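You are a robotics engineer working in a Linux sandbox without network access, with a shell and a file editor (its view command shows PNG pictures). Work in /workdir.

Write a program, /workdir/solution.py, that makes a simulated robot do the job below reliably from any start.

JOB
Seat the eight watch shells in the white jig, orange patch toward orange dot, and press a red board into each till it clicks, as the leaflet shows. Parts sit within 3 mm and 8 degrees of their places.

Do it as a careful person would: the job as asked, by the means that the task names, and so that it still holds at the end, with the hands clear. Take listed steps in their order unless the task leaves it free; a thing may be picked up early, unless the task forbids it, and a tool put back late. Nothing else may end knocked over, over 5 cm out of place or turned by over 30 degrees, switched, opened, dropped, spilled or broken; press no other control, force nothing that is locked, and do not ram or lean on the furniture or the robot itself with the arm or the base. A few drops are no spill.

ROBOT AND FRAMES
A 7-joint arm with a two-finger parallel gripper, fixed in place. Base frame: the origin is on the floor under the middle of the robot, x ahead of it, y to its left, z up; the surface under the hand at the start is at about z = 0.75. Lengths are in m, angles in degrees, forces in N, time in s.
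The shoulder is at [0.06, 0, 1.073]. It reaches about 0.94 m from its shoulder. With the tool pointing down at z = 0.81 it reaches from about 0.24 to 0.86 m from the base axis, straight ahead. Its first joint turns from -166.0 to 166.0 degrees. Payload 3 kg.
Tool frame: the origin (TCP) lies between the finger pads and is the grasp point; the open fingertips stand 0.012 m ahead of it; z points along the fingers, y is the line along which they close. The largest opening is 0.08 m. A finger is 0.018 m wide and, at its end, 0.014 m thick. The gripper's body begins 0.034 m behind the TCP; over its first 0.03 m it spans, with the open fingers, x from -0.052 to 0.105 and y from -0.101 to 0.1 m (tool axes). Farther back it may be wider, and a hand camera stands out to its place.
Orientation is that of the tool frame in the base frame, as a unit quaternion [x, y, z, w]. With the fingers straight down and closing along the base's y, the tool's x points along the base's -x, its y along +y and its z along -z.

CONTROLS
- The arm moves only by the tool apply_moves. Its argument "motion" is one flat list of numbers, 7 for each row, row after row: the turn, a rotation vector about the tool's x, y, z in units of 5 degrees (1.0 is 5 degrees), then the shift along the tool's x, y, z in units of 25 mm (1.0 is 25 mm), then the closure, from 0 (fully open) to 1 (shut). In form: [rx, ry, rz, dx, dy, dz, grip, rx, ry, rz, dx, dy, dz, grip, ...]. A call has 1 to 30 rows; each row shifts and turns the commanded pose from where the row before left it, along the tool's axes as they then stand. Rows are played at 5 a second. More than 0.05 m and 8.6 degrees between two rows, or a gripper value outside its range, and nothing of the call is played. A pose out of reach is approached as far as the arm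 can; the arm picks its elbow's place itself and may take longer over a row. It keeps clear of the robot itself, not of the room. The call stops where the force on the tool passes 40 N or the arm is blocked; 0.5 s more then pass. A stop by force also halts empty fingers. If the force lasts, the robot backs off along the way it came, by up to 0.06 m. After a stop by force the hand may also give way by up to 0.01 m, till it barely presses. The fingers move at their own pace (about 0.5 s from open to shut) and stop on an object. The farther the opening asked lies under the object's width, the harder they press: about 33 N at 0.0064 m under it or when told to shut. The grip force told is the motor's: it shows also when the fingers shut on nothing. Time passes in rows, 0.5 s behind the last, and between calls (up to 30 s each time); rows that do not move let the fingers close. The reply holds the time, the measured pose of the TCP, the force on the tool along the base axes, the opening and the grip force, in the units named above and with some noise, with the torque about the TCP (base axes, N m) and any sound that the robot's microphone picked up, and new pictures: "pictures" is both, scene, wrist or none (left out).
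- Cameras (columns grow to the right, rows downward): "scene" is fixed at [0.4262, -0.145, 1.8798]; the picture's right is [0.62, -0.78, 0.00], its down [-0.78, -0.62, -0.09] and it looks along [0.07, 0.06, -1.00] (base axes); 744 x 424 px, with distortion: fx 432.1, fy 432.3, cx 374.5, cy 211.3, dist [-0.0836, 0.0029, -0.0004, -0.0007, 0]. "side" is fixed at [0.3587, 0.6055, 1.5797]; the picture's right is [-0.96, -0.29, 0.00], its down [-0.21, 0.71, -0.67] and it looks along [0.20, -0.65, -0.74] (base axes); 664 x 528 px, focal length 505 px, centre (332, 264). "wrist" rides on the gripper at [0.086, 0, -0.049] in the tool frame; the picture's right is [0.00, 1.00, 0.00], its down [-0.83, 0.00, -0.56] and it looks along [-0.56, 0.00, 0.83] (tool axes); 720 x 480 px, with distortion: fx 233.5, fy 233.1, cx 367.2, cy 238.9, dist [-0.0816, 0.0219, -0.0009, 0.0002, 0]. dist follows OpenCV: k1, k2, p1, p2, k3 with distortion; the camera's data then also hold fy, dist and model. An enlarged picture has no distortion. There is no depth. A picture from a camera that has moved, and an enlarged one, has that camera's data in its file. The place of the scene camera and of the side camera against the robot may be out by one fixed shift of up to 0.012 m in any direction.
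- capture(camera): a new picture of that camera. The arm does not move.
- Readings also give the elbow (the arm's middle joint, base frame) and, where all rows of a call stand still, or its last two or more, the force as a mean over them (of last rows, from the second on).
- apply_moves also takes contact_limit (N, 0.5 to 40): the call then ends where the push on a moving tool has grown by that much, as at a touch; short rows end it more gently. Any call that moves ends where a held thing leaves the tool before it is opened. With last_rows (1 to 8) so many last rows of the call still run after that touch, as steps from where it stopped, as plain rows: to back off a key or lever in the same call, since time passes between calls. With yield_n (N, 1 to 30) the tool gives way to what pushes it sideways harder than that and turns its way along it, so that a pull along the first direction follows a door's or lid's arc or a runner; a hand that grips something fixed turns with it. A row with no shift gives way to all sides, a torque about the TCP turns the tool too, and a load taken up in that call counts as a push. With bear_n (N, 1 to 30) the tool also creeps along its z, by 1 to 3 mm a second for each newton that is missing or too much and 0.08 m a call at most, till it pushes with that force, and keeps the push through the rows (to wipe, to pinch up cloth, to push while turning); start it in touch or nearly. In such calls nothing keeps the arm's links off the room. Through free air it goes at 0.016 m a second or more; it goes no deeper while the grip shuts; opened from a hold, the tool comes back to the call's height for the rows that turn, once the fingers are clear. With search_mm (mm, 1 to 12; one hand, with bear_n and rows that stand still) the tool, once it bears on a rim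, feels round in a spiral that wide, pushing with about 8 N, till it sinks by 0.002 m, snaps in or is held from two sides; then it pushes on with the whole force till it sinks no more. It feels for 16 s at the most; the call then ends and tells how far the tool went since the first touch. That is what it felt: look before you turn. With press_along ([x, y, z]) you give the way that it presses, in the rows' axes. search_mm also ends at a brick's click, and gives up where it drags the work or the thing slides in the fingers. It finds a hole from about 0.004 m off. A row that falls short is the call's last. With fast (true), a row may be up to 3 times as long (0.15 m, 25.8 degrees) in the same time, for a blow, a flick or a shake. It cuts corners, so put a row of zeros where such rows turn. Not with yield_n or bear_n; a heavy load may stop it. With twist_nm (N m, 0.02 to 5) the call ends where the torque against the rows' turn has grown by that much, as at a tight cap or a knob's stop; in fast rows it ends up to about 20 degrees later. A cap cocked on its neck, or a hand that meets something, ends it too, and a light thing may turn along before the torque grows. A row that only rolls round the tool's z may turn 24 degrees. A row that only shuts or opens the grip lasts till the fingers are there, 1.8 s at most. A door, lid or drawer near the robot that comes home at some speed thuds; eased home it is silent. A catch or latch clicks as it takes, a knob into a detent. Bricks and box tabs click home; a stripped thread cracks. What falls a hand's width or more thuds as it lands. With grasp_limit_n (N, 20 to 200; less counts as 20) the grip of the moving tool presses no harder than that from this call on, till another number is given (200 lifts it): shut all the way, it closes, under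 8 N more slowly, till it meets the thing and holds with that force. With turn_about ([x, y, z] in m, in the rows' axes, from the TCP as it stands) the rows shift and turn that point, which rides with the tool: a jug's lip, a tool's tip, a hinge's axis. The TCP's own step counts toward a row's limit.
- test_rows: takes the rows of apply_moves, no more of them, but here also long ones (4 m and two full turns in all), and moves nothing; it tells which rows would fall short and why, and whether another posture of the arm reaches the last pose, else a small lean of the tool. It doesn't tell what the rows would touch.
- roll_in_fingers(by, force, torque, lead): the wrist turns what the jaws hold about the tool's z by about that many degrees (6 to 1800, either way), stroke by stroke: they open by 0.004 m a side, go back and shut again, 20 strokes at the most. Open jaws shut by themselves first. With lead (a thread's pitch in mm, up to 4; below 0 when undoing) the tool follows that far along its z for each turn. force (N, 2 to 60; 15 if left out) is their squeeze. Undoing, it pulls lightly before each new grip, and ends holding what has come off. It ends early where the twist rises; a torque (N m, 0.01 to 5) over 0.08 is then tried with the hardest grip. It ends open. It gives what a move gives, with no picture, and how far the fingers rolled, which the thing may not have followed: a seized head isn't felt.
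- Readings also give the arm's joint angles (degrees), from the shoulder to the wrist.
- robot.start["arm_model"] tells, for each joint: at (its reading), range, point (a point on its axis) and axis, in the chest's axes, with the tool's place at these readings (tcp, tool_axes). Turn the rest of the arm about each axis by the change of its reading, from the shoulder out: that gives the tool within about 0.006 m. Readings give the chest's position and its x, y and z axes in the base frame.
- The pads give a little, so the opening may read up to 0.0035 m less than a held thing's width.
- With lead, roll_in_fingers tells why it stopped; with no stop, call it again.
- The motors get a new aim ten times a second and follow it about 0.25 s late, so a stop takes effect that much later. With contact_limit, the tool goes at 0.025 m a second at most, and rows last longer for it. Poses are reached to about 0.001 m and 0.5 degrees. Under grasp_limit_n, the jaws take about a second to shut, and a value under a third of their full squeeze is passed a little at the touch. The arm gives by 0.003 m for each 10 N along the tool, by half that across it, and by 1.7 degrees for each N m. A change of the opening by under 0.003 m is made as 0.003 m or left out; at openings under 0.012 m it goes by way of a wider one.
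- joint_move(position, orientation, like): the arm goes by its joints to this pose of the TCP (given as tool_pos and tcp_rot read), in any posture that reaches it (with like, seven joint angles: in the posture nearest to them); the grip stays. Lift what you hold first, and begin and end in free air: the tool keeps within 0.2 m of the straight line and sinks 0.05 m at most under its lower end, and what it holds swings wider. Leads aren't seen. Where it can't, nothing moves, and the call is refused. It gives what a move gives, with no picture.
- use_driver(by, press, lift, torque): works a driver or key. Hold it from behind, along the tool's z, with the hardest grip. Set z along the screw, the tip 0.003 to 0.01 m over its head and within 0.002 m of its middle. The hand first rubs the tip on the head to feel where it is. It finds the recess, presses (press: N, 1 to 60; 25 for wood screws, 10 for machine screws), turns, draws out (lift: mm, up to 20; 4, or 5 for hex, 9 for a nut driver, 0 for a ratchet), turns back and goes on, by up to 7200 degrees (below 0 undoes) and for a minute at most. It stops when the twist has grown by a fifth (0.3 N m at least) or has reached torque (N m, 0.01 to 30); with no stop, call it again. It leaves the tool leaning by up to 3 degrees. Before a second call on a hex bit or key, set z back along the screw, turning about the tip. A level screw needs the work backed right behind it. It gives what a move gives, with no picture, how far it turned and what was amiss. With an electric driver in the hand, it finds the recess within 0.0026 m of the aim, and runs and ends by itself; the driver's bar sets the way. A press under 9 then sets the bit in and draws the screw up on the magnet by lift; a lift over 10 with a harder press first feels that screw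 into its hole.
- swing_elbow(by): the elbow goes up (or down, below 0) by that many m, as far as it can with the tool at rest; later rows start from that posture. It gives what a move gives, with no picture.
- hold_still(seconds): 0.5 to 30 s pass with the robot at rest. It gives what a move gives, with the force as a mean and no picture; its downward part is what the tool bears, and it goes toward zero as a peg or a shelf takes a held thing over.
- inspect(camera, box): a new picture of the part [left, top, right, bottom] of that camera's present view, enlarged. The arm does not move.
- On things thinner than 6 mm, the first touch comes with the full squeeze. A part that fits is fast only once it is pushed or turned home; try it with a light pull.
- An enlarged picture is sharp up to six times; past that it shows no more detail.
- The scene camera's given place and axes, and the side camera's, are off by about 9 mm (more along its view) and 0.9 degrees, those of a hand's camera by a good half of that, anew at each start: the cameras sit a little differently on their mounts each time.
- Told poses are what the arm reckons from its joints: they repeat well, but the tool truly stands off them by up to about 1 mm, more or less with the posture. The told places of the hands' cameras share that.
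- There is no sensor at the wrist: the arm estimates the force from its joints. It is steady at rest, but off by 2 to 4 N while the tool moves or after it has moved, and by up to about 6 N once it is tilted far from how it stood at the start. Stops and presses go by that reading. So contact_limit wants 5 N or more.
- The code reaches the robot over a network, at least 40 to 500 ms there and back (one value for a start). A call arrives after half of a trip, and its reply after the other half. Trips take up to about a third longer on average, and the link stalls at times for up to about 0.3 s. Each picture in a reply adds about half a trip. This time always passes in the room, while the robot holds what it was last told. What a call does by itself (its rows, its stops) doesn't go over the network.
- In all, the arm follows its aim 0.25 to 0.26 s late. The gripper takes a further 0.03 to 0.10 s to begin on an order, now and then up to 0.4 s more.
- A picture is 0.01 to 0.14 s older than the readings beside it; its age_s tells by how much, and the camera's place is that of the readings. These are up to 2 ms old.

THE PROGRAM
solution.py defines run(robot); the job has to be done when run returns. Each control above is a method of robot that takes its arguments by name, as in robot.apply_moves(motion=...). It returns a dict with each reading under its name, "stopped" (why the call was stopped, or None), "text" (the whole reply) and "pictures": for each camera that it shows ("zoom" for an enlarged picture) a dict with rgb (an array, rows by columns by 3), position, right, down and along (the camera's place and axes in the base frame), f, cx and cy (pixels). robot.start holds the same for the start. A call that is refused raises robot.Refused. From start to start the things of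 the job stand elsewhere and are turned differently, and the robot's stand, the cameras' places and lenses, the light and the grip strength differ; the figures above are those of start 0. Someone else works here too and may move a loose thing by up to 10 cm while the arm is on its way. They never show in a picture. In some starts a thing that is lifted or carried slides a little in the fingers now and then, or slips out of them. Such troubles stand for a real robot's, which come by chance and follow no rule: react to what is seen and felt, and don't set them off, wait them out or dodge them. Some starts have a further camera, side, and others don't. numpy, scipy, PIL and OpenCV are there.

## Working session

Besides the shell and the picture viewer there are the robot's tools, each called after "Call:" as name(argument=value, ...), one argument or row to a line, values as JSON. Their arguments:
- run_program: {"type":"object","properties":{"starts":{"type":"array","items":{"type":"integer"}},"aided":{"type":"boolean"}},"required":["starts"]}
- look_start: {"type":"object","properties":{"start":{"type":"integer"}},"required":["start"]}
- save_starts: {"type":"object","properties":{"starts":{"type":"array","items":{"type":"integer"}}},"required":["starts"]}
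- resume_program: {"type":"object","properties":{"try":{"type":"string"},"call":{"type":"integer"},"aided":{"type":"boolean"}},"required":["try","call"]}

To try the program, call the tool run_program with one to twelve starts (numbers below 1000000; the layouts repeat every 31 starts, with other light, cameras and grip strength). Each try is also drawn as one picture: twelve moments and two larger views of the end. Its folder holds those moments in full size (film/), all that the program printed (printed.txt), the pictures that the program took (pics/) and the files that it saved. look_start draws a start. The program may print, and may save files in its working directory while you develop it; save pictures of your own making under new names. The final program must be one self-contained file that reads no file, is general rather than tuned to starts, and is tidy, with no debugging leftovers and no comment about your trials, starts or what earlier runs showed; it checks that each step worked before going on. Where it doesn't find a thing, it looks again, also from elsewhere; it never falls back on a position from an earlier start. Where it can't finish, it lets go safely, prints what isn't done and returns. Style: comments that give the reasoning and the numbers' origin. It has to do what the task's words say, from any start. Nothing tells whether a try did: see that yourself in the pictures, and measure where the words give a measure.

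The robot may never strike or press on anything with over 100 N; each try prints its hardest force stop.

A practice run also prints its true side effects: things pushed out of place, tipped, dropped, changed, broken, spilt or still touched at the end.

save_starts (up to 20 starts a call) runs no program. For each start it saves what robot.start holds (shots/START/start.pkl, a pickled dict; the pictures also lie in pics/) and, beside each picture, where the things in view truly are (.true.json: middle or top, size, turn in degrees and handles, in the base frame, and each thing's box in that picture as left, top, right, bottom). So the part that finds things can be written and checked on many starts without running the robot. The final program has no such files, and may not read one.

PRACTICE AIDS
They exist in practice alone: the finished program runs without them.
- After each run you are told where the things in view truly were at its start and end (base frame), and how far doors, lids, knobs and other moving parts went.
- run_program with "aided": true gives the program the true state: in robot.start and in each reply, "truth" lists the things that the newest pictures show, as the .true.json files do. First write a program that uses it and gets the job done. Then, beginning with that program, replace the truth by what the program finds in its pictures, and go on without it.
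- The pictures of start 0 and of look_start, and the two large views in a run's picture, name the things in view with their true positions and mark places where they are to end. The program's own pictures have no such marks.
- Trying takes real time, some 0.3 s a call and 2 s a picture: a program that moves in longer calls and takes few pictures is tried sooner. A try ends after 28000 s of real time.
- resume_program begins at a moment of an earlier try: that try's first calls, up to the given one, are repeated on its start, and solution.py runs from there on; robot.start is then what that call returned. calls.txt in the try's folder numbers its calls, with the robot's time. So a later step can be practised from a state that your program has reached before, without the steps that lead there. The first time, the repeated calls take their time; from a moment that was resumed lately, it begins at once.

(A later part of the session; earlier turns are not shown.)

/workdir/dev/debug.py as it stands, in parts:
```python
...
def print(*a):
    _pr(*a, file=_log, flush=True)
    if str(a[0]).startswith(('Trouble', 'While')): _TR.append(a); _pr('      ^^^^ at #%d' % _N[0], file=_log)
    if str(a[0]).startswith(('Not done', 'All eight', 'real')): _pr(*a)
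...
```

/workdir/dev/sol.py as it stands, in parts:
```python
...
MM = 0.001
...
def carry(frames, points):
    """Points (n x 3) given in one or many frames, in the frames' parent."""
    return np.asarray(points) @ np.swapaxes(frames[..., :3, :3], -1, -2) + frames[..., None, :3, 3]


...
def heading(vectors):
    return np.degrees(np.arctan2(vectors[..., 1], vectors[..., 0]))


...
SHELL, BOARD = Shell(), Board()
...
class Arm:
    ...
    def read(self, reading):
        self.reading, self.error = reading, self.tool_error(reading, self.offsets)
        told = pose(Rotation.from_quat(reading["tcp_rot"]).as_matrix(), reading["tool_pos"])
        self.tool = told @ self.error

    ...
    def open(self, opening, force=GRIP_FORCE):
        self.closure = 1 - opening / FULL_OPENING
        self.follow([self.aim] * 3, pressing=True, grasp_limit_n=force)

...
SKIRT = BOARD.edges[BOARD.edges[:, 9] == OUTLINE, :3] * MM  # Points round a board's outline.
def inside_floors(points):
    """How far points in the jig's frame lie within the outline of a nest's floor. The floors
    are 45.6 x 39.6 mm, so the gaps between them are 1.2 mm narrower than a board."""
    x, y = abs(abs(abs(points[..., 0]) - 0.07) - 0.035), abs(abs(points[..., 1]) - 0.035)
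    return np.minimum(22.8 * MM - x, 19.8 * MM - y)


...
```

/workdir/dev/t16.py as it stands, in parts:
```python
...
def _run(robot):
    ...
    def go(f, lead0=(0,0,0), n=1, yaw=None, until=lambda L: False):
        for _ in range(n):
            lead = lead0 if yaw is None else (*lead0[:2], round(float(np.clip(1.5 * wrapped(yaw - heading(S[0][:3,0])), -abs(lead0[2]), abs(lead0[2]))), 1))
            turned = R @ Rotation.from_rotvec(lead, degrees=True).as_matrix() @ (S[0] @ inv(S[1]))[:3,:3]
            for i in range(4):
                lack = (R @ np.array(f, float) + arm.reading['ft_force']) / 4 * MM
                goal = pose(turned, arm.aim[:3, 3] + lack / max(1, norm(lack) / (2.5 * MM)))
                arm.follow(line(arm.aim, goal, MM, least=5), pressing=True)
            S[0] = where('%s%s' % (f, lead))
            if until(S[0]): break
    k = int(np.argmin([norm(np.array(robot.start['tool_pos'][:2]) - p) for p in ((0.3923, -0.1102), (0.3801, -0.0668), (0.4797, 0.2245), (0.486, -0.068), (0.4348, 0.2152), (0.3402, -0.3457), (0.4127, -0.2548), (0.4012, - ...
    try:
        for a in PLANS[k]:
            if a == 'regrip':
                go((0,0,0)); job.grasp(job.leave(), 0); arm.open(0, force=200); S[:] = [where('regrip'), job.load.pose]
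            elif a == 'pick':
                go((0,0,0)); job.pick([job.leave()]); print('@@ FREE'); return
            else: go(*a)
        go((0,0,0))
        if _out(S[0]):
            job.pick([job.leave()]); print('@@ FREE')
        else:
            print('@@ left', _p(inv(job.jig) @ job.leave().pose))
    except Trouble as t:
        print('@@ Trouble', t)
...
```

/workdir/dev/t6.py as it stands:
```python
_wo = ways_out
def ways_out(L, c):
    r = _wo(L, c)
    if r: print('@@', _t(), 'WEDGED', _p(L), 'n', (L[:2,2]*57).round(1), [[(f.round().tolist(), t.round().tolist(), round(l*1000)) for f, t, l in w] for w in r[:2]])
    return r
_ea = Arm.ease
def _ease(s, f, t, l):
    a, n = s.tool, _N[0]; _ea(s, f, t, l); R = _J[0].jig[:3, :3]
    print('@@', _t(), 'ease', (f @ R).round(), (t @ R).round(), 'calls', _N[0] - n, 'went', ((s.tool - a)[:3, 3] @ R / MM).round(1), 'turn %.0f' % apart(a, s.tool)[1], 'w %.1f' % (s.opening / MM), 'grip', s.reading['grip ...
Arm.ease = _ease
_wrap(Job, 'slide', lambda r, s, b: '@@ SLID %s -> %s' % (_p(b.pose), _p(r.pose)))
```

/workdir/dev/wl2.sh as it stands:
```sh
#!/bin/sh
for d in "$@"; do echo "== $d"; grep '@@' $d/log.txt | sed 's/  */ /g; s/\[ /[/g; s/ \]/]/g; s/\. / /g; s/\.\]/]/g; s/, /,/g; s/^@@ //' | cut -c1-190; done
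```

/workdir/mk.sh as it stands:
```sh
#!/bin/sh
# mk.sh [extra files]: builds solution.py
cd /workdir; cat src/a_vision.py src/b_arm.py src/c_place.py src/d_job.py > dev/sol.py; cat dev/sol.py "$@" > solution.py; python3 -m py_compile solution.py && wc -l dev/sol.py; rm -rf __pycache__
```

```bash
cd /workdir; for s in 12 105; do dev/wl2.sh runs/064_start$s | awk 'NR==1 || NR%3==0 || /regrip|left|Troub/' | cut -c1-170; done;  for s in 43 74; do dev/wl2.sh runs/064_start$s | awk 'NR==1 || NR%6==0 || /regrip|left|Troub|WEDG|ease/' | cut -c1-170; done
```

```text
== runs/064_start12
63 #34 start [69.2 -14.7 -0.3] yaw -79.4 n [3.1 0.8] motor [48.7 -23.7 3.9] under 1.3 2.4 F [-2 5 -4] M [-0.01 -0.23 0.03] w 2.6 h [-1 9] 
83 #49 (0,-32,0)(0,0,-3) [69.3 -18.7 -0.6] yaw -88.8 n [2.9 -0.8] motor [47.6 -24.2 3.4] under 1.3 0.3 F [3 -29 2] M [-0.3 -0.15 0.35] w 2.7 h [-1 10] 
105 #64 (0,-32,0)(0,0,-3) [69.4 -23.3 -0.9] yaw -96.5 n [2.8 -0.4] motor [47.2 -25.8 3.2] under 2.8 0.9 F [-1 -30 -0] M [-0.14 -0.12 -0.11] w 2.7 h [-1 10] 
126 #79 (0,-32,0)(0,0,-3) [69.9 -26.8 -1.1] yaw -96.9 n [2.8 -0.5] motor [47.6 -29.1 3] under 2.4 1.7 F [1 -30 -2] M [-0.17 -0.1 -0.29] w 2.9 h [-1 10] 
148 #94 (0,-32,0)(0,0,-3) [70.1 -30.9 -1] yaw -96.8 n [2.8 -0.2] motor [47.8 -33.3 3] under 2.2 1.9 F [-0 -30 0] M [-0.3 -0.21 -0.23] w 2.9 h [-2 10] 
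169 #109 (0,-32,0)(0,0,-3) [69.5 -35.3 -0.6] yaw -101.7 n [3.3 -1.3] motor [47.2 -35.8 3.7] under 3.8 2.0 F [-0 -34 1] M [-0.09 -0.05 0.12] w 2.7 h [-1 10] 
190 #124 (0,-32,0)(0,0,-3) [69.3 -38.8 -0.5] yaw -109.4 n [3.4 -2.3] motor [47.1 -36.3 3.9] under 5.6 2.7 F [2 -31 -0] M [-0.25 -0.07 0.1] w 2.6 h [-1 10] 
211 #139 (0,-32,0)(0,0,-3) [69.5 -40.7 -0.4] yaw -113.8 n [3.6 -2.3] motor [47.6 -36.5 4.1] under 5.6 3.2 F [1 -31 -0] M [-0.23 -0.26 -0.14] w 2.7 h [-1 10] 
231 #154 (0,-32,0)(0,0,-3) [70.1 -42.3 -0.6] yaw -117.4 n [3 -2.8] motor [48.5 -36.8 3.8] under 5.5 4.2 F [1 -33 0] M [-0.33 -0.01 -0.01] w 2.7 h [-2 10] 
252 #169 (0,-32,0)(0,0,-3) [70.2 -43.2 -0.5] yaw -120.8 n [2.9 -3.2] motor [48.9 -36.4 4] under 5.7 4.5 F [-0 -32 1] M [-0.28 -0.13 -0.15] w 2.7 h [-1 10] 
273 #184 (0,-32,0)(0,0,-3) [70.4 -44 -0.4] yaw -124.8 n [2.8 -3.1] motor [49.6 -35.8 4.1] under 5.9 4.9 F [0 -32 0] M [-0.27 0.11 -0.17] w 2.7 h [-1 10] 
295 #199 (0,0,0)(0,0,0) [70.5 -43.7 -0.1] yaw -127.1 n [2.7 -2.9] motor [50.1 -34.6 4.3] under 6.6 5.1 F [0 -9 -2] M [-0.06 -0.28 0] w 2.6 h [-1 10] 
322 #213 regrip [69.7 -42.8 -0.3] yaw -127.4 n [3 -2.6] motor [49.4 -33.6 4.2] under 7.5 4.3 F [1 1 2] M [0.13 0.09 0.11] w 2.7 h [-3 9] 
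336 #223 (-20,-25,0)(0,0,-6) [69.6 -42.9 -0.2] yaw -131.0 n [2.8 -2.8] motor [49.9 -32.4 4.3] under 7.8 4.3 F [-18 -23 0] M [0.04 0.16 -0.49] w 3.4 h [-3 9] 
356 #238 (-20,-25,0)(0,0,-6) [69.7 -44.1 0.1] yaw -132.9 n [2.7 -2.8] motor [50.3 -32.9 4.5] under 7.8 4.4 F [-20 -27 1] M [-0 0.39 -0.55] w 3.6 h [-3 9] 
377 #253 (-20,-25,0)(0,0,-6) [69.6 -43.8 -0.5] yaw -133.7 n [2.3 -3.4] motor [50.4 -32.5 3.9] under 8.0 4.3 F [-21 -25 0] M [0.03 0.19 -0.47] w 3.7 h [-3 10] 
399 #268 (-20,-25,0)(0,0,-6) [69.6 -44 -0.4] yaw -133.6 n [2.4 -3.1] motor [50.4 -32.7 4] under 7.9 4.3 F [-21 -25 0] M [0.06 0.23 -0.47] w 3.6 h [-3 10] 
419 #283 (-20,-25,0)(0,0,-6) [69.6 -44 -0.4] yaw -133.7 n [2.6 -3.2] motor [50.4 -32.6 4.2] under 8.0 4.3 F [-21 -25 0] M [0.08 0.23 -0.48] w 3.6 h [-3 10] 
440 #298 (-20,-25,0)(0,0,-6) [69.5 -43.8 -0.4] yaw -133.8 n [2.2 -3.1] motor [50.3 -32.4 4] under 8.1 4.1 F [-21 -25 -0] M [0.08 0.24 -0.48] w 3.6 h [-3 10] 
461 #313 (-20,-25,0)(0,0,-6) [69.9 -44 0] yaw -133.6 n [2.6 -3.2] motor [50.6 -32.6 4.6] under 7.7 4.5 F [-19 -27 0] M [0.1 0.19 -0.36] w 3.7 h [-2 9] 
483 #328 (25,0,0)(0,0,-6.0) [69.8 -42.1 -0.2] yaw -129.2 n [3 -2.7] motor [49.8 -32.2 4.3] under 7.5 4.4 F [24 1 -0] M [0.15 0.01 -0.45] w 3.9 h [-3 9] 
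504 #343 (25,0,0)(0,0,-6.0) [69.9 -40 -0.4] yaw -124.0 n [3.1 -2.8] motor [49.1 -32 4.1] under 7.0 4.4 F [24 -0 0] M [0.14 -0.06 -0.44] w 3.7 h [-5 9] 
525 #358 (25,0,0)(0,0,-6.0) [69 -37.8 -0.4] yaw -116.5 n [3.3 -2.2] motor [47.3 -32.6 4] under 7.0 3.0 F [22 -1 2] M [-0.2 -0.08 -0.19] w 2.7 h [-14 3] 
Trouble the board slipped out of the fingers
== runs/064_start105
59 #33 start [68.6 -14.6 -0.4] yaw -79.2 n [3.1 1] motor [48.1 -23.6 3.9] under 1.6 1.9 F [3 3 -2] M [0.31 0.11 -0.17] w 2.6 h [-2 10] 
78 #48 (0,-32,0)(0,0,-3) [68.8 -18.5 -0.1] yaw -91.5 n [2.7 -0.6] motor [46.9 -23 3.9] under 2.1 -0.4 F [2 -30 0] M [-0.09 0.07 -0.06] w 3.0 h [-2 10] 
97 #63 (0,-32,0)(0,0,-3) [69.2 -22.2 -0.5] yaw -97.0 n [2.8 -0.4] motor [47 -24.5 3.6] under 3.1 0.7 F [0 -30 0] M [-0.31 -0.06 -0.31] w 3.0 h [-2 10] 
116 #78 (0,-32,0)(0,0,-3) [69.1 -25.2 -0.4] yaw -96.7 n [2.8 -0.1] motor [46.8 -27.6 3.6] under 3.2 0.8 F [0 -30 -0] M [-0.22 -0.07 -0.41] w 3.0 h [-2 10] 
136 #93 (0,-32,0)(0,0,-3) [69.1 -28.8 -0.3] yaw -96.9 n [2.7 0.1] motor [46.8 -31.1 3.8] under 3.2 0.9 F [0 -30 -1] M [-0.22 -0.06 -0.47] w 3.0 h [-2 10] 
156 #108 (0,-32,0)(0,0,-3) [69.1 -32.7 -0.2] yaw -96.7 n [2.7 0.3] motor [46.8 -35.1 3.9] under 3.2 0.9 F [-0 -31 -0] M [-0.29 0.01 -0.42] w 3.0 h [-2 10] 
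175 #123 (0,-32,0)(0,0,-3) [68.9 -36.5 -0.5] yaw -105.4 n [3.5 -1.7] motor [46.6 -35.6 3.9] under 5.2 1.8 F [0 -32 -0] M [-0.03 0.02 -0.02] w 3.0 h [-3 10] 
194 #138 (0,-32,0)(0,0,-3) [68.8 -38.6 -0.1] yaw -112.2 n [3.9 -1.6] motor [46.8 -35 4.5] under 6.6 2.4 F [1 -31 -1] M [0.01 -0.15 -0.31] w 3.0 h [-2 10] 
213 #153 (0,-32,0)(0,0,-3) [69.3 -40.2 -0.5] yaw -116.7 n [3.3 -2.3] motor [47.6 -34.9 4] under 6.7 3.3 F [0 -31 0] M [-0.11 0.01 -0.22] w 3.0 h [-2 10] 
232 #168 (0,-32,0)(0,0,-3) [69.6 -41.2 -0] yaw -119.9 n [3 -2.7] motor [48.3 -34.7 4.4] under 6.7 3.9 F [1 -32 1] M [-0.25 -0.16 -0.27] w 3.0 h [-2 10] 
252 #183 (0,-32,0)(0,0,-3) [69.9 -42 -0.1] yaw -123.1 n [3.2 -2.8] motor [48.9 -34.4 4.4] under 6.9 4.3 F [0 -32 0] M [-0.24 -0.01 -0.28] w 3.0 h [-2 10] 
272 #198 (0,-32,0)(0,0,-3) [69.9 -42.8 -0.4] yaw -126.1 n [3.1 -2.8] motor [49.4 -34 4.1] under 7.2 4.5 F [0 -31 -1] M [-0.03 -0.03 -0.3] w 3.0 h [-2 11] 
291 #213 (0,-32,0)(0,0,-3) [70.4 -43.3 -0.4] yaw -128.3 n [3 -3.3] motor [50.2 -33.8 4.2] under 6.8 5.0 F [-1 -31 -1] M [0.03 0.02 -0.4] w 3.0 h [-2 11] 
311 #228 (0,-32,0)(0,0,-3) [69.9 -43.6 0] yaw -129.4 n [3.1 -2.9] motor [49.9 -33.7 4.6] under 7.4 4.5 F [-1 -34 -0] M [-0.07 0.04 -0.36] w 3.0 h [-2 11] 
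331 #243 (0,-32,0)(0,0,-3) [69.9 -43.8 -0.1] yaw -130.0 n [3 -3] motor [50.1 -33.7 4.5] under 7.4 4.6 F [-1 -31 0] M [-0.04 0.07 -0.25] w 2.6 h [-1 13] 
351 #258 (0,-32,0)(0,0,-3) [70 -43.7 -0.2] yaw -129.1 n [2.9 -3.4] motor [50 -33.9 4.4] under 7.2 4.7 F [0 -32 1] M [0 -0.02 -0.1] w 2.6 h [-1 16] 
Trouble the board slipped out of the fingers
== runs/064_start43
83 #46 (0,-32,0)(0,0,-3) [68.9 -18.8 -0.4] yaw -90.2 n [2.9 -0.6] motor [47.1 -23.8 3.6] under 1.7 -0.4 F [1 -29 1] M [-0.32 0.03 0.2] w 2.9 h [-2 10] 
126 #76 (0,-32,0)(0,0,-3) [69.2 -27.2 -0.6] yaw -96.8 n [2.6 -0.3] motor [47 -29.6 3.4] under 3.0 1.0 F [-1 -30 -1] M [-0.45 0.02 -0.32] w 2.9 h [-2 10] 
170 #106 (0,-32,0)(0,0,-3) [68.9 -36.3 -0.4] yaw -103.6 n [3 -1.1] motor [46.5 -36.1 3.8] under 4.9 1.6 F [1 -30 1] M [-0.41 0.16 0.18] w 2.6 h [-2 11] 
213 #136 (0,-32,0)(0,0,-3) [69.4 -41.1 -0.4] yaw -115.2 n [3.4 -2.2] motor [47.6 -36.4 4.1] under 5.9 3.3 F [1 -31 -0] M [-0.32 0.12 -0.2] w 2.9 h [-2 11] 
256 #166 (0,-32,0)(0,0,-3) [69.8 -43 -0.6] yaw -121.7 n [3.1 -2.9] motor [48.7 -35.9 3.9] under 6.2 4.2 F [1 -31 0] M [-0.28 0.11 -0.17] w 2.9 h [-3 12] 
301 #196 (-20,-25,0)(0,0,-6) [70.2 -43.8 -0.3] yaw -130.1 n [2.7 -3.2] motor [50.3 -33.7 4.3] under 7.2 4.8 F [-15 -27 -0] M [-0.12 0.14 -0.22] w 2.9 h [-2 13] 
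345 #226 (-20,-25,0)(0,0,-6) [70 -43.8 -0.3] yaw -133.6 n [2.5 -3.3] motor [50.8 -32.5 4.2] under 7.5 4.7 F [-19 -26 -1] M [-0.48 0.17 -0.18] w 3.5 h [-2 14] 
390 #256 (-20,-25,0)(0,0,-6) [70.3 -44 -0.4] yaw -133.6 n [2.5 -3.5] motor [51.1 -32.7 4.2] under 7.2 5.0 F [-20 -26 0] M [-0.36 0.14 -0.28] w 3.5 h [-3 14] 
435 #286 (-20,-25,0)(0,0,-6) [70 -43.9 -0.2] yaw -133.6 n [2.5 -3.3] motor [50.8 -32.6 4.4] under 7.5 4.7 F [-21 -26 -1] M [-0.33 0.18 -0.27] w 3.5 h [-2 14] 
476.1 WEDGED [69.7 -43.6 -0.4] yaw -132.3 tilt 3.8 n [2.3 -3] [[([-0.0,18.0,-0.0],[0.0,0.0,42.0],27)],[([18.0,0.0,0.0],[0.0,0.0,42.0],20),([0.0,0.0,10.0],[0.0,22.0,0.0],2
735.1 ease [-0 18 0] [0 0 42] calls 151 went [17.3 18.1 -0.5] turn 42 w 2.6 grip 27.3
762.1 WEDGED [68.8 -17.8 -0.3] yaw -91.2 tilt 3.6 n [3.4 -0.9] [[([0.0,18.0,-0.0],[0.0,0.0,1.0],17)],[([18.0,0.0,0.0],[0.0,0.0,1.0],20),([0.0,0.0,10.0],[0.0,22.0,0.0],20)
782.0 ease [0 18 0] [0 0 1] calls 11 went [0.5 0.6 -0.2] turn 1 w 2.6 grip 26.7
799.4 WEDGED [69.1 -17 -0.5] yaw -90.1 tilt 3.6 n [3.4 -1.1] [[([0.0,18.0,-0.0],[0.0,0.0,0.0],16)],[([18.0,0.0,0.0],[0.0,0.0,0.0],20),([0.0,0.0,10.0],[0.0,22.0,0.0],20),(
833.2 ease [18 -0 0] [0 0 0] calls 19 went [1.2 0.6 -0.1] turn 2 w 2.6 grip 26.9
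878.8 ease [0 0 10] [-0 22 0] calls 27 went [-0.2 -3.2 1.8] turn 22 w 2.6 grip 27.3
895.6 ease [-9 0 5] [0 0 0] calls 10 went [-0.4 -0.3 0.1] turn 0 w 2.6 grip 26.3
913.9 WEDGED [68.8 -19.2 -0.4] yaw -95.8 tilt 3.4 n [3.2 -1.1] [[([-0.0,18.0,-0.0],[0.0,0.0,6.0],16)],[([18.0,0.0,0.0],[0.0,0.0,6.0],20),([0.0,0.0,10.0],[0.0,23.0,0.0],20
952.8 ease [18 -0 0] [0 0 6] calls 22 went [3.8 2.2 -0.1] turn 7 w 2.6 grip 27.0
993.4 ease [0 0 10] [-0 23 0] calls 24 went [0 -2.7 1.7] turn 23 w 2.6 grip 26.5
1010.0 ease [-9 0 5] [0 0 0] calls 10 went [-0.2 -0.1 0] turn 1 w 2.6 grip 26.9
1029.2 WEDGED [69 -19.2 -0.4] yaw -95.8 tilt 3.5 n [3.2 -1.3] [[([-0.0,18.0,-0.0],[0.0,0.0,6.0],16)],[([18.0,0.0,0.0],[0.0,0.0,6.0],20),([0.0,0.0,10.0],[0.0,23.0,0.0],20)
1066.0 ease [-0 18 0] [0 0 6] calls 21 went [3.3 2.3 -0.1] turn 6 w 2.9 grip 26.8
1084.2 WEDGED [68.9 -17.2 -0.4] yaw -90.1 tilt 3.6 n [3.4 -1] [[([-0.0,18.0,-0.0],[0.0,0.0,0.0],17)],[([18.0,0.0,0.0],[0.0,0.0,0.0],20),([0.0,0.0,10.0],[0.0,22.0,0.0],20)
1102.3 ease [-0 18 0] [0 0 0] calls 10 went [0.2 0.1 -0.1] turn 0 w 2.6 grip 27.3
1119.9 WEDGED [69 -17.5 -0.3] yaw -90.5 tilt 3.5 n [3.4 -0.8] [[([-0.0,18.0,-0.0],[0.0,0.0,1.0],17)],[([18.0,0.0,0.0],[0.0,0.0,1.0],20),([0.0,0.0,10.0],[0.0,23.0,0.0],20)
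1148.8 ease [18 -0 0] [0 0 1] calls 16 went [1.5 0.9 0.1] turn 2 w 2.6 grip 27.2
1201.2 ease [0 0 10] [-0 23 0] calls 31 went [-0.5 -3.2 1.7] turn 23 w 2.6 grip 27.2
1217.6 ease [-9 0 5] [0 0 0] calls 10 went [-0.1 -0.2 0] turn 0 w 2.6 grip 27.2
1237.4 WEDGED [68.9 -19.1 -0.5] yaw -95.8 tilt 3.6 n [3.4 -1.2] [[([0.0,18.0,-0.0],[0.0,0.0,6.0],16)],[([18.0,0.0,0.0],[0.0,0.0,6.0],20),([0.0,0.0,10.0],[0.0,22.0,0.0],20
1280.0 ease [18 -0 0] [0 0 6] calls 24 went [4.3 2.7 -0] turn 7 w 2.6 grip 26.9
1327.4 ease [0 0 10] [-0 22 0] calls 28 went [-0.1 -3.3 1.3] turn 22 w 2.6 grip 26.3
1345.5 ease [-9 0 5] [0 0 0] calls 11 went [-0.5 -0.5 0] turn 1 w 2.6 grip 26.5
Trouble the board at [0.59 -0.12 0.76] is stuck
== runs/064_start74
89 #50 (0,-32,0)(0,0,-3) [68.9 -18.9 -0.4] yaw -91.1 n [2.9 -0.3] motor [46.9 -23.5 3.7] under 2.0 -0.4 F [1 -32 0] M [0.01 0.31 -0.14] w 2.8 h [-3 11] 
131 #80 (0,-32,0)(0,0,-3) [69.3 -25.7 -0.7] yaw -96.6 n [3 -0] motor [47.1 -28.1 3.5] under 2.9 1.1 F [1 -30 0] M [-0.17 -0.09 -0.52] w 2.8 h [-4 11] 
175 #110 (0,-32,0)(0,0,-3) [69 -34.2 -0.2] yaw -97.9 n [3.5 -0.4] motor [46.7 -36.1 4.2] under 3.6 0.9 F [1 -30 -0] M [-0.12 0.11 -0.46] w 2.8 h [-3 10] 
218 #140 (0,-32,0)(0,0,-3) [69.3 -39.6 -0.3] yaw -113.6 n [3.8 -1.9] motor [47.4 -35.5 4.3] under 6.2 3.1 F [-0 -31 -0] M [0.09 0.21 -0.26] w 2.8 h [-4 11] 
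261 #170 (0,-32,0)(0,0,-3) [69.8 -41.7 -0.6] yaw -120.6 n [3.4 -2.4] motor [48.6 -35 4] under 6.5 4.1 F [1 -33 0] M [0.07 0.15 -0.44] w 2.8 h [-4 12] 
304 #200 (0,0,0)(0,0,0) [70.2 -42.8 -0.4] yaw -124.7 n [3.1 -2.3] motor [49.4 -34.6 4.1] under 6.7 4.7 F [1 -10 -3] M [0.11 -0.08 -0.34] w 2.5 h [-4 12] 
333 #214 regrip [69.4 -42 0.2] yaw -125.0 n [2.8 -2.5] motor [48.7 -33.7 4.6] under 7.6 3.9 F [0 4 -1] M [-0.13 -0.1 -0.14] w 2.5 h [-3 9] 
368 #239 (-10,-28,0)(0,0,-6) [69.4 -43.7 0] yaw -131.5 n [2.7 -3] motor [49.8 -33.1 4.6] under 8.0 4.1 F [-9 -26 -1] M [-0.33 0.23 -0.59] w 3.4 h [-3 9] 
410 #269 (-10,-28,0)(0,0,-6) [69.4 -44.1 -0] yaw -132.4 n [2.4 -3.2] motor [49.9 -33.1 4.4] under 8.1 4.1 F [-9 -26 -1] M [-0.1 -0.05 -0.67] w 3.4 h [-4 9] 
452 #299 (-10,-28,0)(0,0,-6) [69.3 -44.3 0.1] yaw -132.7 n [2.5 -3] motor [49.9 -33.3 4.5] under 7.9 4.0 F [-11 -29 0] M [0.04 0.11 -0.35] w 3.4 h [-4 10] 
494 #329 (0,0,0)(0,0,-6) [69.6 -42.7 -0.2] yaw -131.4 n [2.7 -3.1] motor [50 -32.1 4.3] under 7.8 4.3 F [-1 1 -0] M [0.01 0.04 -0.48] w 3.4 h [-5 10] 
536 #359 (0,0,0)(0,0,-6) [69.5 -42.1 -0.5] yaw -129.8 n [2.7 -3.2] motor [49.6 -32.1 4] under 7.8 4.2 F [0 -1 -1] M [0.01 -0.06 -0.48] w 3.4 h [-5 10] 
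581.1 WEDGED [69.3 -41.9 -0.3] yaw -128.2 tilt 3.8 n [2.4 -3] [[([0.0,18.0,-0.0],[0.0,0.0,38.0],27)],[([18.0,0.0,0.0],[0.0,0.0,38.0],20),([0.0,0.0,10.0],[0.0,22.0,0.0],20
805.5 ease [0 18 0] [0 0 38] calls 133 went [16.6 18.5 -0.1] turn 38 w 2.5 grip 31.0
832.6 WEDGED [69 -17.5 -0.2] yaw -89.9 tilt 3.6 n [3.5 -0.8] [[([0.0,18.0,-0.0],[-0.0,-0.0,-0.0],17)],[([18.0,0.0,0.0],[-0.0,-0.0,-0.0],20),([0.0,0.0,10.0],[0.0,22.0,0.0]
850.5 ease [0 18 0] [0 0 -0] calls 10 went [0.4 0.3 0] turn 1 w 2.5 grip 30.5
868.5 WEDGED [68.5 -17.6 -0.4] yaw -90.0 tilt 3.5 n [3.4 -0.8] [[([-0.0,18.0,-0.0],[-0.0,-0.0,-0.0],17)],[([18.0,0.0,0.0],[-0.0,-0.0,-0.0],20),([0.0,0.0,10.0],[0.0,23.0,0
900.4 ease [18 0 0] [0 0 -0] calls 18 went [1.2 0.2 -0.1] turn 1 w 2.5 grip 31.4
940.8 ease [0 0 10] [0 23 0] calls 24 went [0.2 -2.8 1.9] turn 22 w 2.5 grip 31.2
960.5 ease [-9 -0 5] [0 0 0] calls 12 went [-0.8 -0.5 0.1] turn 1 w 2.5 grip 30.9
978.1 WEDGED [68.9 -19.2 -0.6] yaw -95.6 tilt 3.6 n [3.4 -0.9] [[([-0.0,18.0,-0.0],[0.0,0.0,6.0],16)],[([18.0,0.0,0.0],[0.0,0.0,6.0],20),([0.0,0.0,10.0],[0.0,22.0,0.0],20
1020.1 ease [18 0 0] [0 0 6] calls 24 went [3.9 2.7 -0.3] turn 7 w 2.8 grip 20.3
1067.2 ease [0 0 10] [0 22 0] calls 28 went [-0.2 -3 1.5] turn 22 w 2.8 grip 20.3
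1083.4 ease [-9 -0 5] [0 0 0] calls 10 went [-0.4 -0.2 0.1] turn 1 w 2.8 grip 19.9
1102.9 WEDGED [68.7 -19.2 -0.6] yaw -95.6 tilt 3.7 n [3.5 -1.3] [[([-0.0,18.0,-0.0],[0.0,0.0,6.0],16)],[([18.0,0.0,0.0],[0.0,0.0,6.0],20),([0.0,0.0,10.0],[0.0,22.0,0.0],2
1140.9 ease [-0 18 0] [0 0 6] calls 22 went [3.2 2.5 -0.3] turn 6 w 2.5 grip 31.3
1159.3 WEDGED [68.8 -17.3 -0.3] yaw -89.6 tilt 3.4 n [3.3 -0.8] [[([0.0,18.0,-0.0],[-0.0,-0.0,-0.0],17)],[([18.0,0.0,0.0],[-0.0,-0.0,-0.0],20),([0.0,0.0,10.0],[0.0,23.0,0
1177.2 ease [0 18 0] [0 0 -0] calls 10 went [0.3 0.2 -0.1] turn 0 w 2.5 grip 30.9
1195.3 WEDGED [69 -17.1 -0.5] yaw -89.8 tilt 3.5 n [3.4 -0.9] [[([0.0,18.0,-0.0],[-0.0,-0.0,-0.0],17)],[([18.0,0.0,0.0],[-0.0,-0.0,-0.0],20),([0.0,0.0,10.0],[0.0,22.0,0.0
1223.7 ease [18 0 0] [0 0 -0] calls 16 went [1.3 0.9 -0.1] turn 1 w 2.8 grip 31.1
1278.5 ease [0 0 10] [0 22 0] calls 33 went [-0.4 -3 1.8] turn 22 w 2.5 grip 30.8
1298.4 ease [-9 -0 5] [0 0 0] calls 12 went [-0.4 -0.1 0] turn 1 w 2.5 grip 30.6
1316.3 WEDGED [69 -19.1 -0.6] yaw -95.3 tilt 3.5 n [3.3 -1.1] [[([-0.0,18.0,-0.0],[0.0,0.0,5.0],16)],[([18.0,0.0,0.0],[0.0,0.0,5.0],20),([0.0,0.0,10.0],[0.0,23.0,0.0],20)
1358.1 ease [18 0 0] [0 0 5] calls 24 went [3.6 2.6 -0.3] turn 6 w 2.5 grip 31.3
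1398.0 ease [0 0 10] [0 23 0] calls 24 went [0.3 -2.6 1.4] turn 22 w 2.5 grip 30.7
1417.9 ease [-9 -0 5] [0 0 0] calls 12 went [-0.7 -0.6 -0.1] turn 0 w 2.8 grip 30.5
Trouble the board at [0.59 -0.12 0.76] is stuck
```

```bash
cd /workdir && python3 - <<'E'
p='/workdir/dev/t16.py'; s=open(p).read()
s=s.replace("            if until(S[0]): break\n","            if until(S[0]): return True\n")
s=s.replace("            else: go(*a)\n","            elif not go(*a): print('@@ NOT MET'); break\n")
open(p,'w').write(s)
E
cat > dev/t16p.py <<'E'
def _yaw(a): return lambda L: heading(L[:3, 0]) < a or heading(L[:3, 0]) > 0
def _y(y): return lambda L: L[1, 3] < y * MM
def _mx(x): return lambda L: carry(L, [BOARD.motor])[0, 0] > x * MM
_out = lambda L: inside_floors(carry(L, SKIRT)).max() < -MM
_1 = ((0,-32,0),(0,0,5),30,-92,_y(-41))
_3 = [((25,0,0),(0,0,-6),14,-180,_mx(66)), ((0,-18,0),(0,0,0),4,None,_out)]
PLANS = [
 [_1, ((0,-32,0),(0,0,-6),12,None,_yaw(-116)), 'regrip', ((-20,-25,0),(0,0,-6),20,None,_yaw(-170)), *_3],
 [_1, ((0,-32,0),(0,0,-6),12,None,_yaw(-116)), 'regrip', ((-20,-25,0),(0,0,-6),20,None,_yaw(-150)), *_3],
 [_1, ((0,-32,0),(0,0,-6),20,None,_yaw(-130)), 'regrip', ((0,-32,0),(0,0,-6),20,None,_yaw(-165)), *_3],
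 [_1, ((-10,-30,0),(0,0,-6),20,None,_yaw(-135)), 'regrip', ((-10,-15,0),(0,0,-6),20,None,_yaw(-175)), *_3],
]
E
./mk.sh dev/debug.py dev/t6.py dev/t16.py dev/t16p.py
```

```text
1736 dev/sol.py
```

Call:
run_program(
  starts=[12,43,74,105],
)

```text
start 12: the program ran to its end; ended at 441 s after 298 calls; force stops 0; side effects: kit board is still touched; picture: runs/065_start12/film.png
truly, at the start (base frame, m): bare watch shell middle [0.454, 0.31, 0.759], turned -86.0 degrees; bare watch shell middle [0.449, 0.236, 0.759], turned -93.0 degrees; bare watch shell middle [0.51, 0.306, 0.759], turned 76.0 degrees; bare watch shell middle [0.505, 0.232, 0.759], turned -96.0 degrees; bare watch shell middle [0.566, 0.303, 0.759], turned -104.0 degrees; bare watch shell middle [0.561, 0.229, 0.759], turned 90.0 degrees; bare watch shell middle [0.622, 0.299, 0.759], turned -95.0 degrees; bare watch shell middle [0.617, 0.226, 0.759], turned -84.0 degrees; red watch board middle [0.482, -0.362, 0.761], turned -91.0 degrees; red watch board middle [0.586, -0.11, 0.773], turned -169.0 degrees; red watch board middle [0.45, -0.058, 0.761], turned -41.0 degrees; red watch board middle [0.739, -0.496, 0.761], turned 3.0 degrees; red watch board middle [0.639, -0.499, 0.762], turned -23.0 degrees; red watch board middle [0.854, -0.324, 0.761], turned -171.0 degrees; red watch board middle [0.828, -0.389, 0.761], turned 75.0 degrees; red watch board middle [0.696, -0.337, 0.773], turned 123.0 degrees
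truly, at the end (base frame, m): bare watch shell middle [0.454, 0.31, 0.759], turned -86.0 degrees; bare watch shell middle [0.449, 0.236, 0.759], turned -93.0 degrees; bare watch shell middle [0.51, 0.306, 0.759], turned 76.0 degrees; bare watch shell middle [0.505, 0.232, 0.759], turned -96.0 degrees; bare watch shell middle [0.566, 0.303, 0.759], turned -104.0 degrees; bare watch shell middle [0.561, 0.229, 0.759], turned 90.0 degrees; bare watch shell middle [0.622, 0.299, 0.759], turned -95.0 degrees; bare watch shell middle [0.617, 0.226, 0.759], turned -84.0 degrees; red watch board middle [0.482, -0.362, 0.761], turned -91.0 degrees; red watch board middle [0.54, -0.12, 0.805], turned 102.0 degrees; red watch board middle [0.45, -0.058, 0.761], turned -41.0 degrees; red watch board middle [0.739, -0.496, 0.761], turned 3.0 degrees; red watch board middle [0.639, -0.499, 0.762], turned -23.0 degrees; red watch board middle [0.854, -0.324, 0.761], turned -171.0 degrees; red watch board middle [0.828, -0.389, 0.761], turned 75.0 degrees; red watch board middle [0.696, -0.337, 0.773], turned 123.0 degrees
real 383 cpu 14 troubles 0

start 43: the program ran to its end; ended at 421 s after 274 calls; force stops 0; side effects: kit board is still touched; picture: runs/065_start43/film.png
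truly, at the start (base frame, m): bare watch shell middle [0.454, 0.31, 0.759], turned -86.0 degrees; bare watch shell middle [0.449, 0.236, 0.759], turned -93.0 degrees; bare watch shell middle [0.51, 0.306, 0.759], turned 76.0 degrees; bare watch shell middle [0.505, 0.232, 0.759], turned -96.0 degrees; bare watch shell middle [0.566, 0.303, 0.759], turned -104.0 degrees; bare watch shell middle [0.561, 0.229, 0.759], turned 90.0 degrees; bare watch shell middle [0.622, 0.299, 0.759], turned -95.0 degrees; bare watch shell middle [0.617, 0.226, 0.759], turned -84.0 degrees; red watch board middle [0.482, -0.362, 0.761], turned -91.0 degrees; red watch board middle [0.586, -0.11, 0.773], turned -169.0 degrees; red watch board middle [0.45, -0.058, 0.761], turned -41.0 degrees; red watch board middle [0.739, -0.496, 0.761], turned 3.0 degrees; red watch board middle [0.639, -0.499, 0.762], turned -23.0 degrees; red watch board middle [0.854, -0.324, 0.761], turned -171.0 degrees; red watch board middle [0.828, -0.389, 0.761], turned 75.0 degrees; red watch board middle [0.696, -0.337, 0.773], turned 123.0 degrees
truly, at the end (base frame, m): bare watch shell middle [0.454, 0.31, 0.759], turned -86.0 degrees; bare watch shell middle [0.449, 0.236, 0.759], turned -93.0 degrees; bare watch shell middle [0.51, 0.306, 0.759], turned 76.0 degrees; bare watch shell middle [0.505, 0.232, 0.759], turned -96.0 degrees; bare watch shell middle [0.566, 0.303, 0.759], turned -104.0 degrees; bare watch shell middle [0.561, 0.229, 0.759], turned 90.0 degrees; bare watch shell middle [0.622, 0.299, 0.759], turned -95.0 degrees; bare watch shell middle [0.617, 0.226, 0.759], turned -84.0 degrees; red watch board middle [0.482, -0.362, 0.761], turned -91.0 degrees; red watch board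 middle [0.537, -0.117, 0.806], turned 97.0 degrees; red watch board middle [0.45, -0.058, 0.761], turned -41.0 degrees; red watch board middle [0.739, -0.496, 0.761], turned 3.0 degrees; red watch board middle [0.639, -0.499, 0.762], turned -23.0 degrees; red watch board middle [0.854, -0.324, 0.761], turned -171.0 degrees; red watch board middle [0.828, -0.389, 0.761], turned 75.0 degrees; red watch board middle [0.696, -0.337, 0.773], turned 123.0 degrees
real 362 cpu 8 troubles 0

start 74: the program ran to its end; ended at 359 s after 233 calls; force stops 0; side effects: none; picture: runs/065_start74/film.png
truly, at the start (base frame, m): bare watch shell middle [0.454, 0.31, 0.759], turned -86.0 degrees; bare watch shell middle [0.449, 0.236, 0.759], turned -93.0 degrees; bare watch shell middle [0.51, 0.306, 0.759], turned 76.0 degrees; bare watch shell middle [0.505, 0.232, 0.759], turned -96.0 degrees; bare watch shell middle [0.566, 0.303, 0.759], turned -104.0 degrees; bare watch shell middle [0.561, 0.229, 0.759], turned 90.0 degrees; bare watch shell middle [0.622, 0.299, 0.759], turned -95.0 degrees; bare watch shell middle [0.617, 0.226, 0.759], turned -84.0 degrees; red watch board middle [0.482, -0.362, 0.761], turned -91.0 degrees; red watch board middle [0.586, -0.11, 0.773], turned -169.0 degrees; red watch board middle [0.45, -0.058, 0.761], turned -41.0 degrees; red watch board middle [0.739, -0.496, 0.761], turned 3.0 degrees; red watch board middle [0.639, -0.499, 0.762], turned -23.0 degrees; red watch board middle [0.854, -0.324, 0.761], turned -171.0 degrees; red watch board middle [0.828, -0.389, 0.761], turned 75.0 degrees; red watch board middle [0.696, -0.337, 0.773], turned 123.0 degrees
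truly, at the end (base frame, m): bare watch shell middle [0.454, 0.31, 0.759], turned -86.0 degrees; bare watch shell middle [0.449, 0.236, 0.759], turned -93.0 degrees; bare watch shell middle [0.51, 0.306, 0.759], turned 76.0 degrees; bare watch shell middle [0.505, 0.232, 0.759], turned -96.0 degrees; bare watch shell middle [0.566, 0.303, 0.759], turned -104.0 degrees; bare watch shell middle [0.561, 0.229, 0.759], turned 90.0 degrees; bare watch shell middle [0.622, 0.299, 0.759], turned -95.0 degrees; bare watch shell middle [0.617, 0.226, 0.759], turned -84.0 degrees; red watch board middle [0.482, -0.362, 0.761], turned -91.0 degrees; red watch board middle [0.553, -0.103, 0.773], turned 132.0 degrees; red watch board middle [0.45, -0.058, 0.761], turned -41.0 degrees; red watch board middle [0.739, -0.496, 0.761], turned 3.0 degrees; red watch board middle [0.639, -0.499, 0.762], turned -23.0 degrees; red watch board middle [0.854, -0.324, 0.761], turned -171.0 degrees; red watch board middle [0.828, -0.389, 0.761], turned 75.0 degrees; red watch board middle [0.696, -0.337, 0.773], turned 123.0 degrees
real 318 cpu 9 troubles 0

start 105: the program ran to its end; ended at 334 s after 243 calls; force stops 0; side effects: none; picture: runs/065_start105/film.png
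truly, at the start (base frame, m): bare watch shell middle [0.454, 0.31, 0.759], turned -86.0 degrees; bare watch shell middle [0.449, 0.236, 0.759], turned -93.0 degrees; bare watch shell middle [0.51, 0.306, 0.759], turned 76.0 degrees; bare watch shell middle [0.505, 0.232, 0.759], turned -96.0 degrees; bare watch shell middle [0.566, 0.303, 0.759], turned -104.0 degrees; bare watch shell middle [0.561, 0.229, 0.759], turned 90.0 degrees; bare watch shell middle [0.622, 0.299, 0.759], turned -95.0 degrees; bare watch shell middle [0.617, 0.226, 0.759], turned -84.0 degrees; red watch board middle [0.482, -0.362, 0.761], turned -91.0 degrees; red watch board middle [0.586, -0.11, 0.773], turned -169.0 degrees; red watch board middle [0.45, -0.058, 0.761], turned -41.0 degrees; red watch board middle [0.739, -0.496, 0.761], turned 3.0 degrees; red watch board middle [0.639, -0.499, 0.762], turned -23.0 degrees; red watch board middle [0.854, -0.324, 0.761], turned -171.0 degrees; red watch board middle [0.828, -0.389, 0.761], turned 75.0 degrees; red watch board middle [0.696, -0.337, 0.773], turned 123.0 degrees
truly, at the end (base frame, m): bare watch shell middle [0.454, 0.31, 0.759], turned -86.0 degrees; bare watch shell middle [0.449, 0.236, 0.759], turned -93.0 degrees; bare watch shell middle [0.51, 0.306, 0.759], turned 76.0 degrees; bare watch shell middle [0.505, 0.232, 0.759], turned -96.0 degrees; bare watch shell middle [0.566, 0.303, 0.759], turned -104.0 degrees; bare watch shell middle [0.561, 0.229, 0.759], turned 90.0 degrees; bare watch shell middle [0.622, 0.299, 0.759], turned -95.0 degrees; bare watch shell middle [0.617, 0.226, 0.759], turned -84.0 degrees; red watch board middle [0.482, -0.362, 0.761], turned -91.0 degrees; red watch board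 middle [0.559, -0.106, 0.773], turned 138.0 degrees; red watch board middle [0.45, -0.058, 0.761], turned -41.0 degrees; red watch board middle [0.739, -0.496, 0.761], turned 3.0 degrees; red watch board middle [0.639, -0.499, 0.762], turned -23.0 degrees; red watch board middle [0.854, -0.324, 0.761], turned -171.0 degrees; red watch board middle [0.828, -0.389, 0.761], turned 75.0 degrees; red watch board middle [0.696, -0.337, 0.773], turned 123.0 degrees
real 310 cpu 11 troubles 0
```

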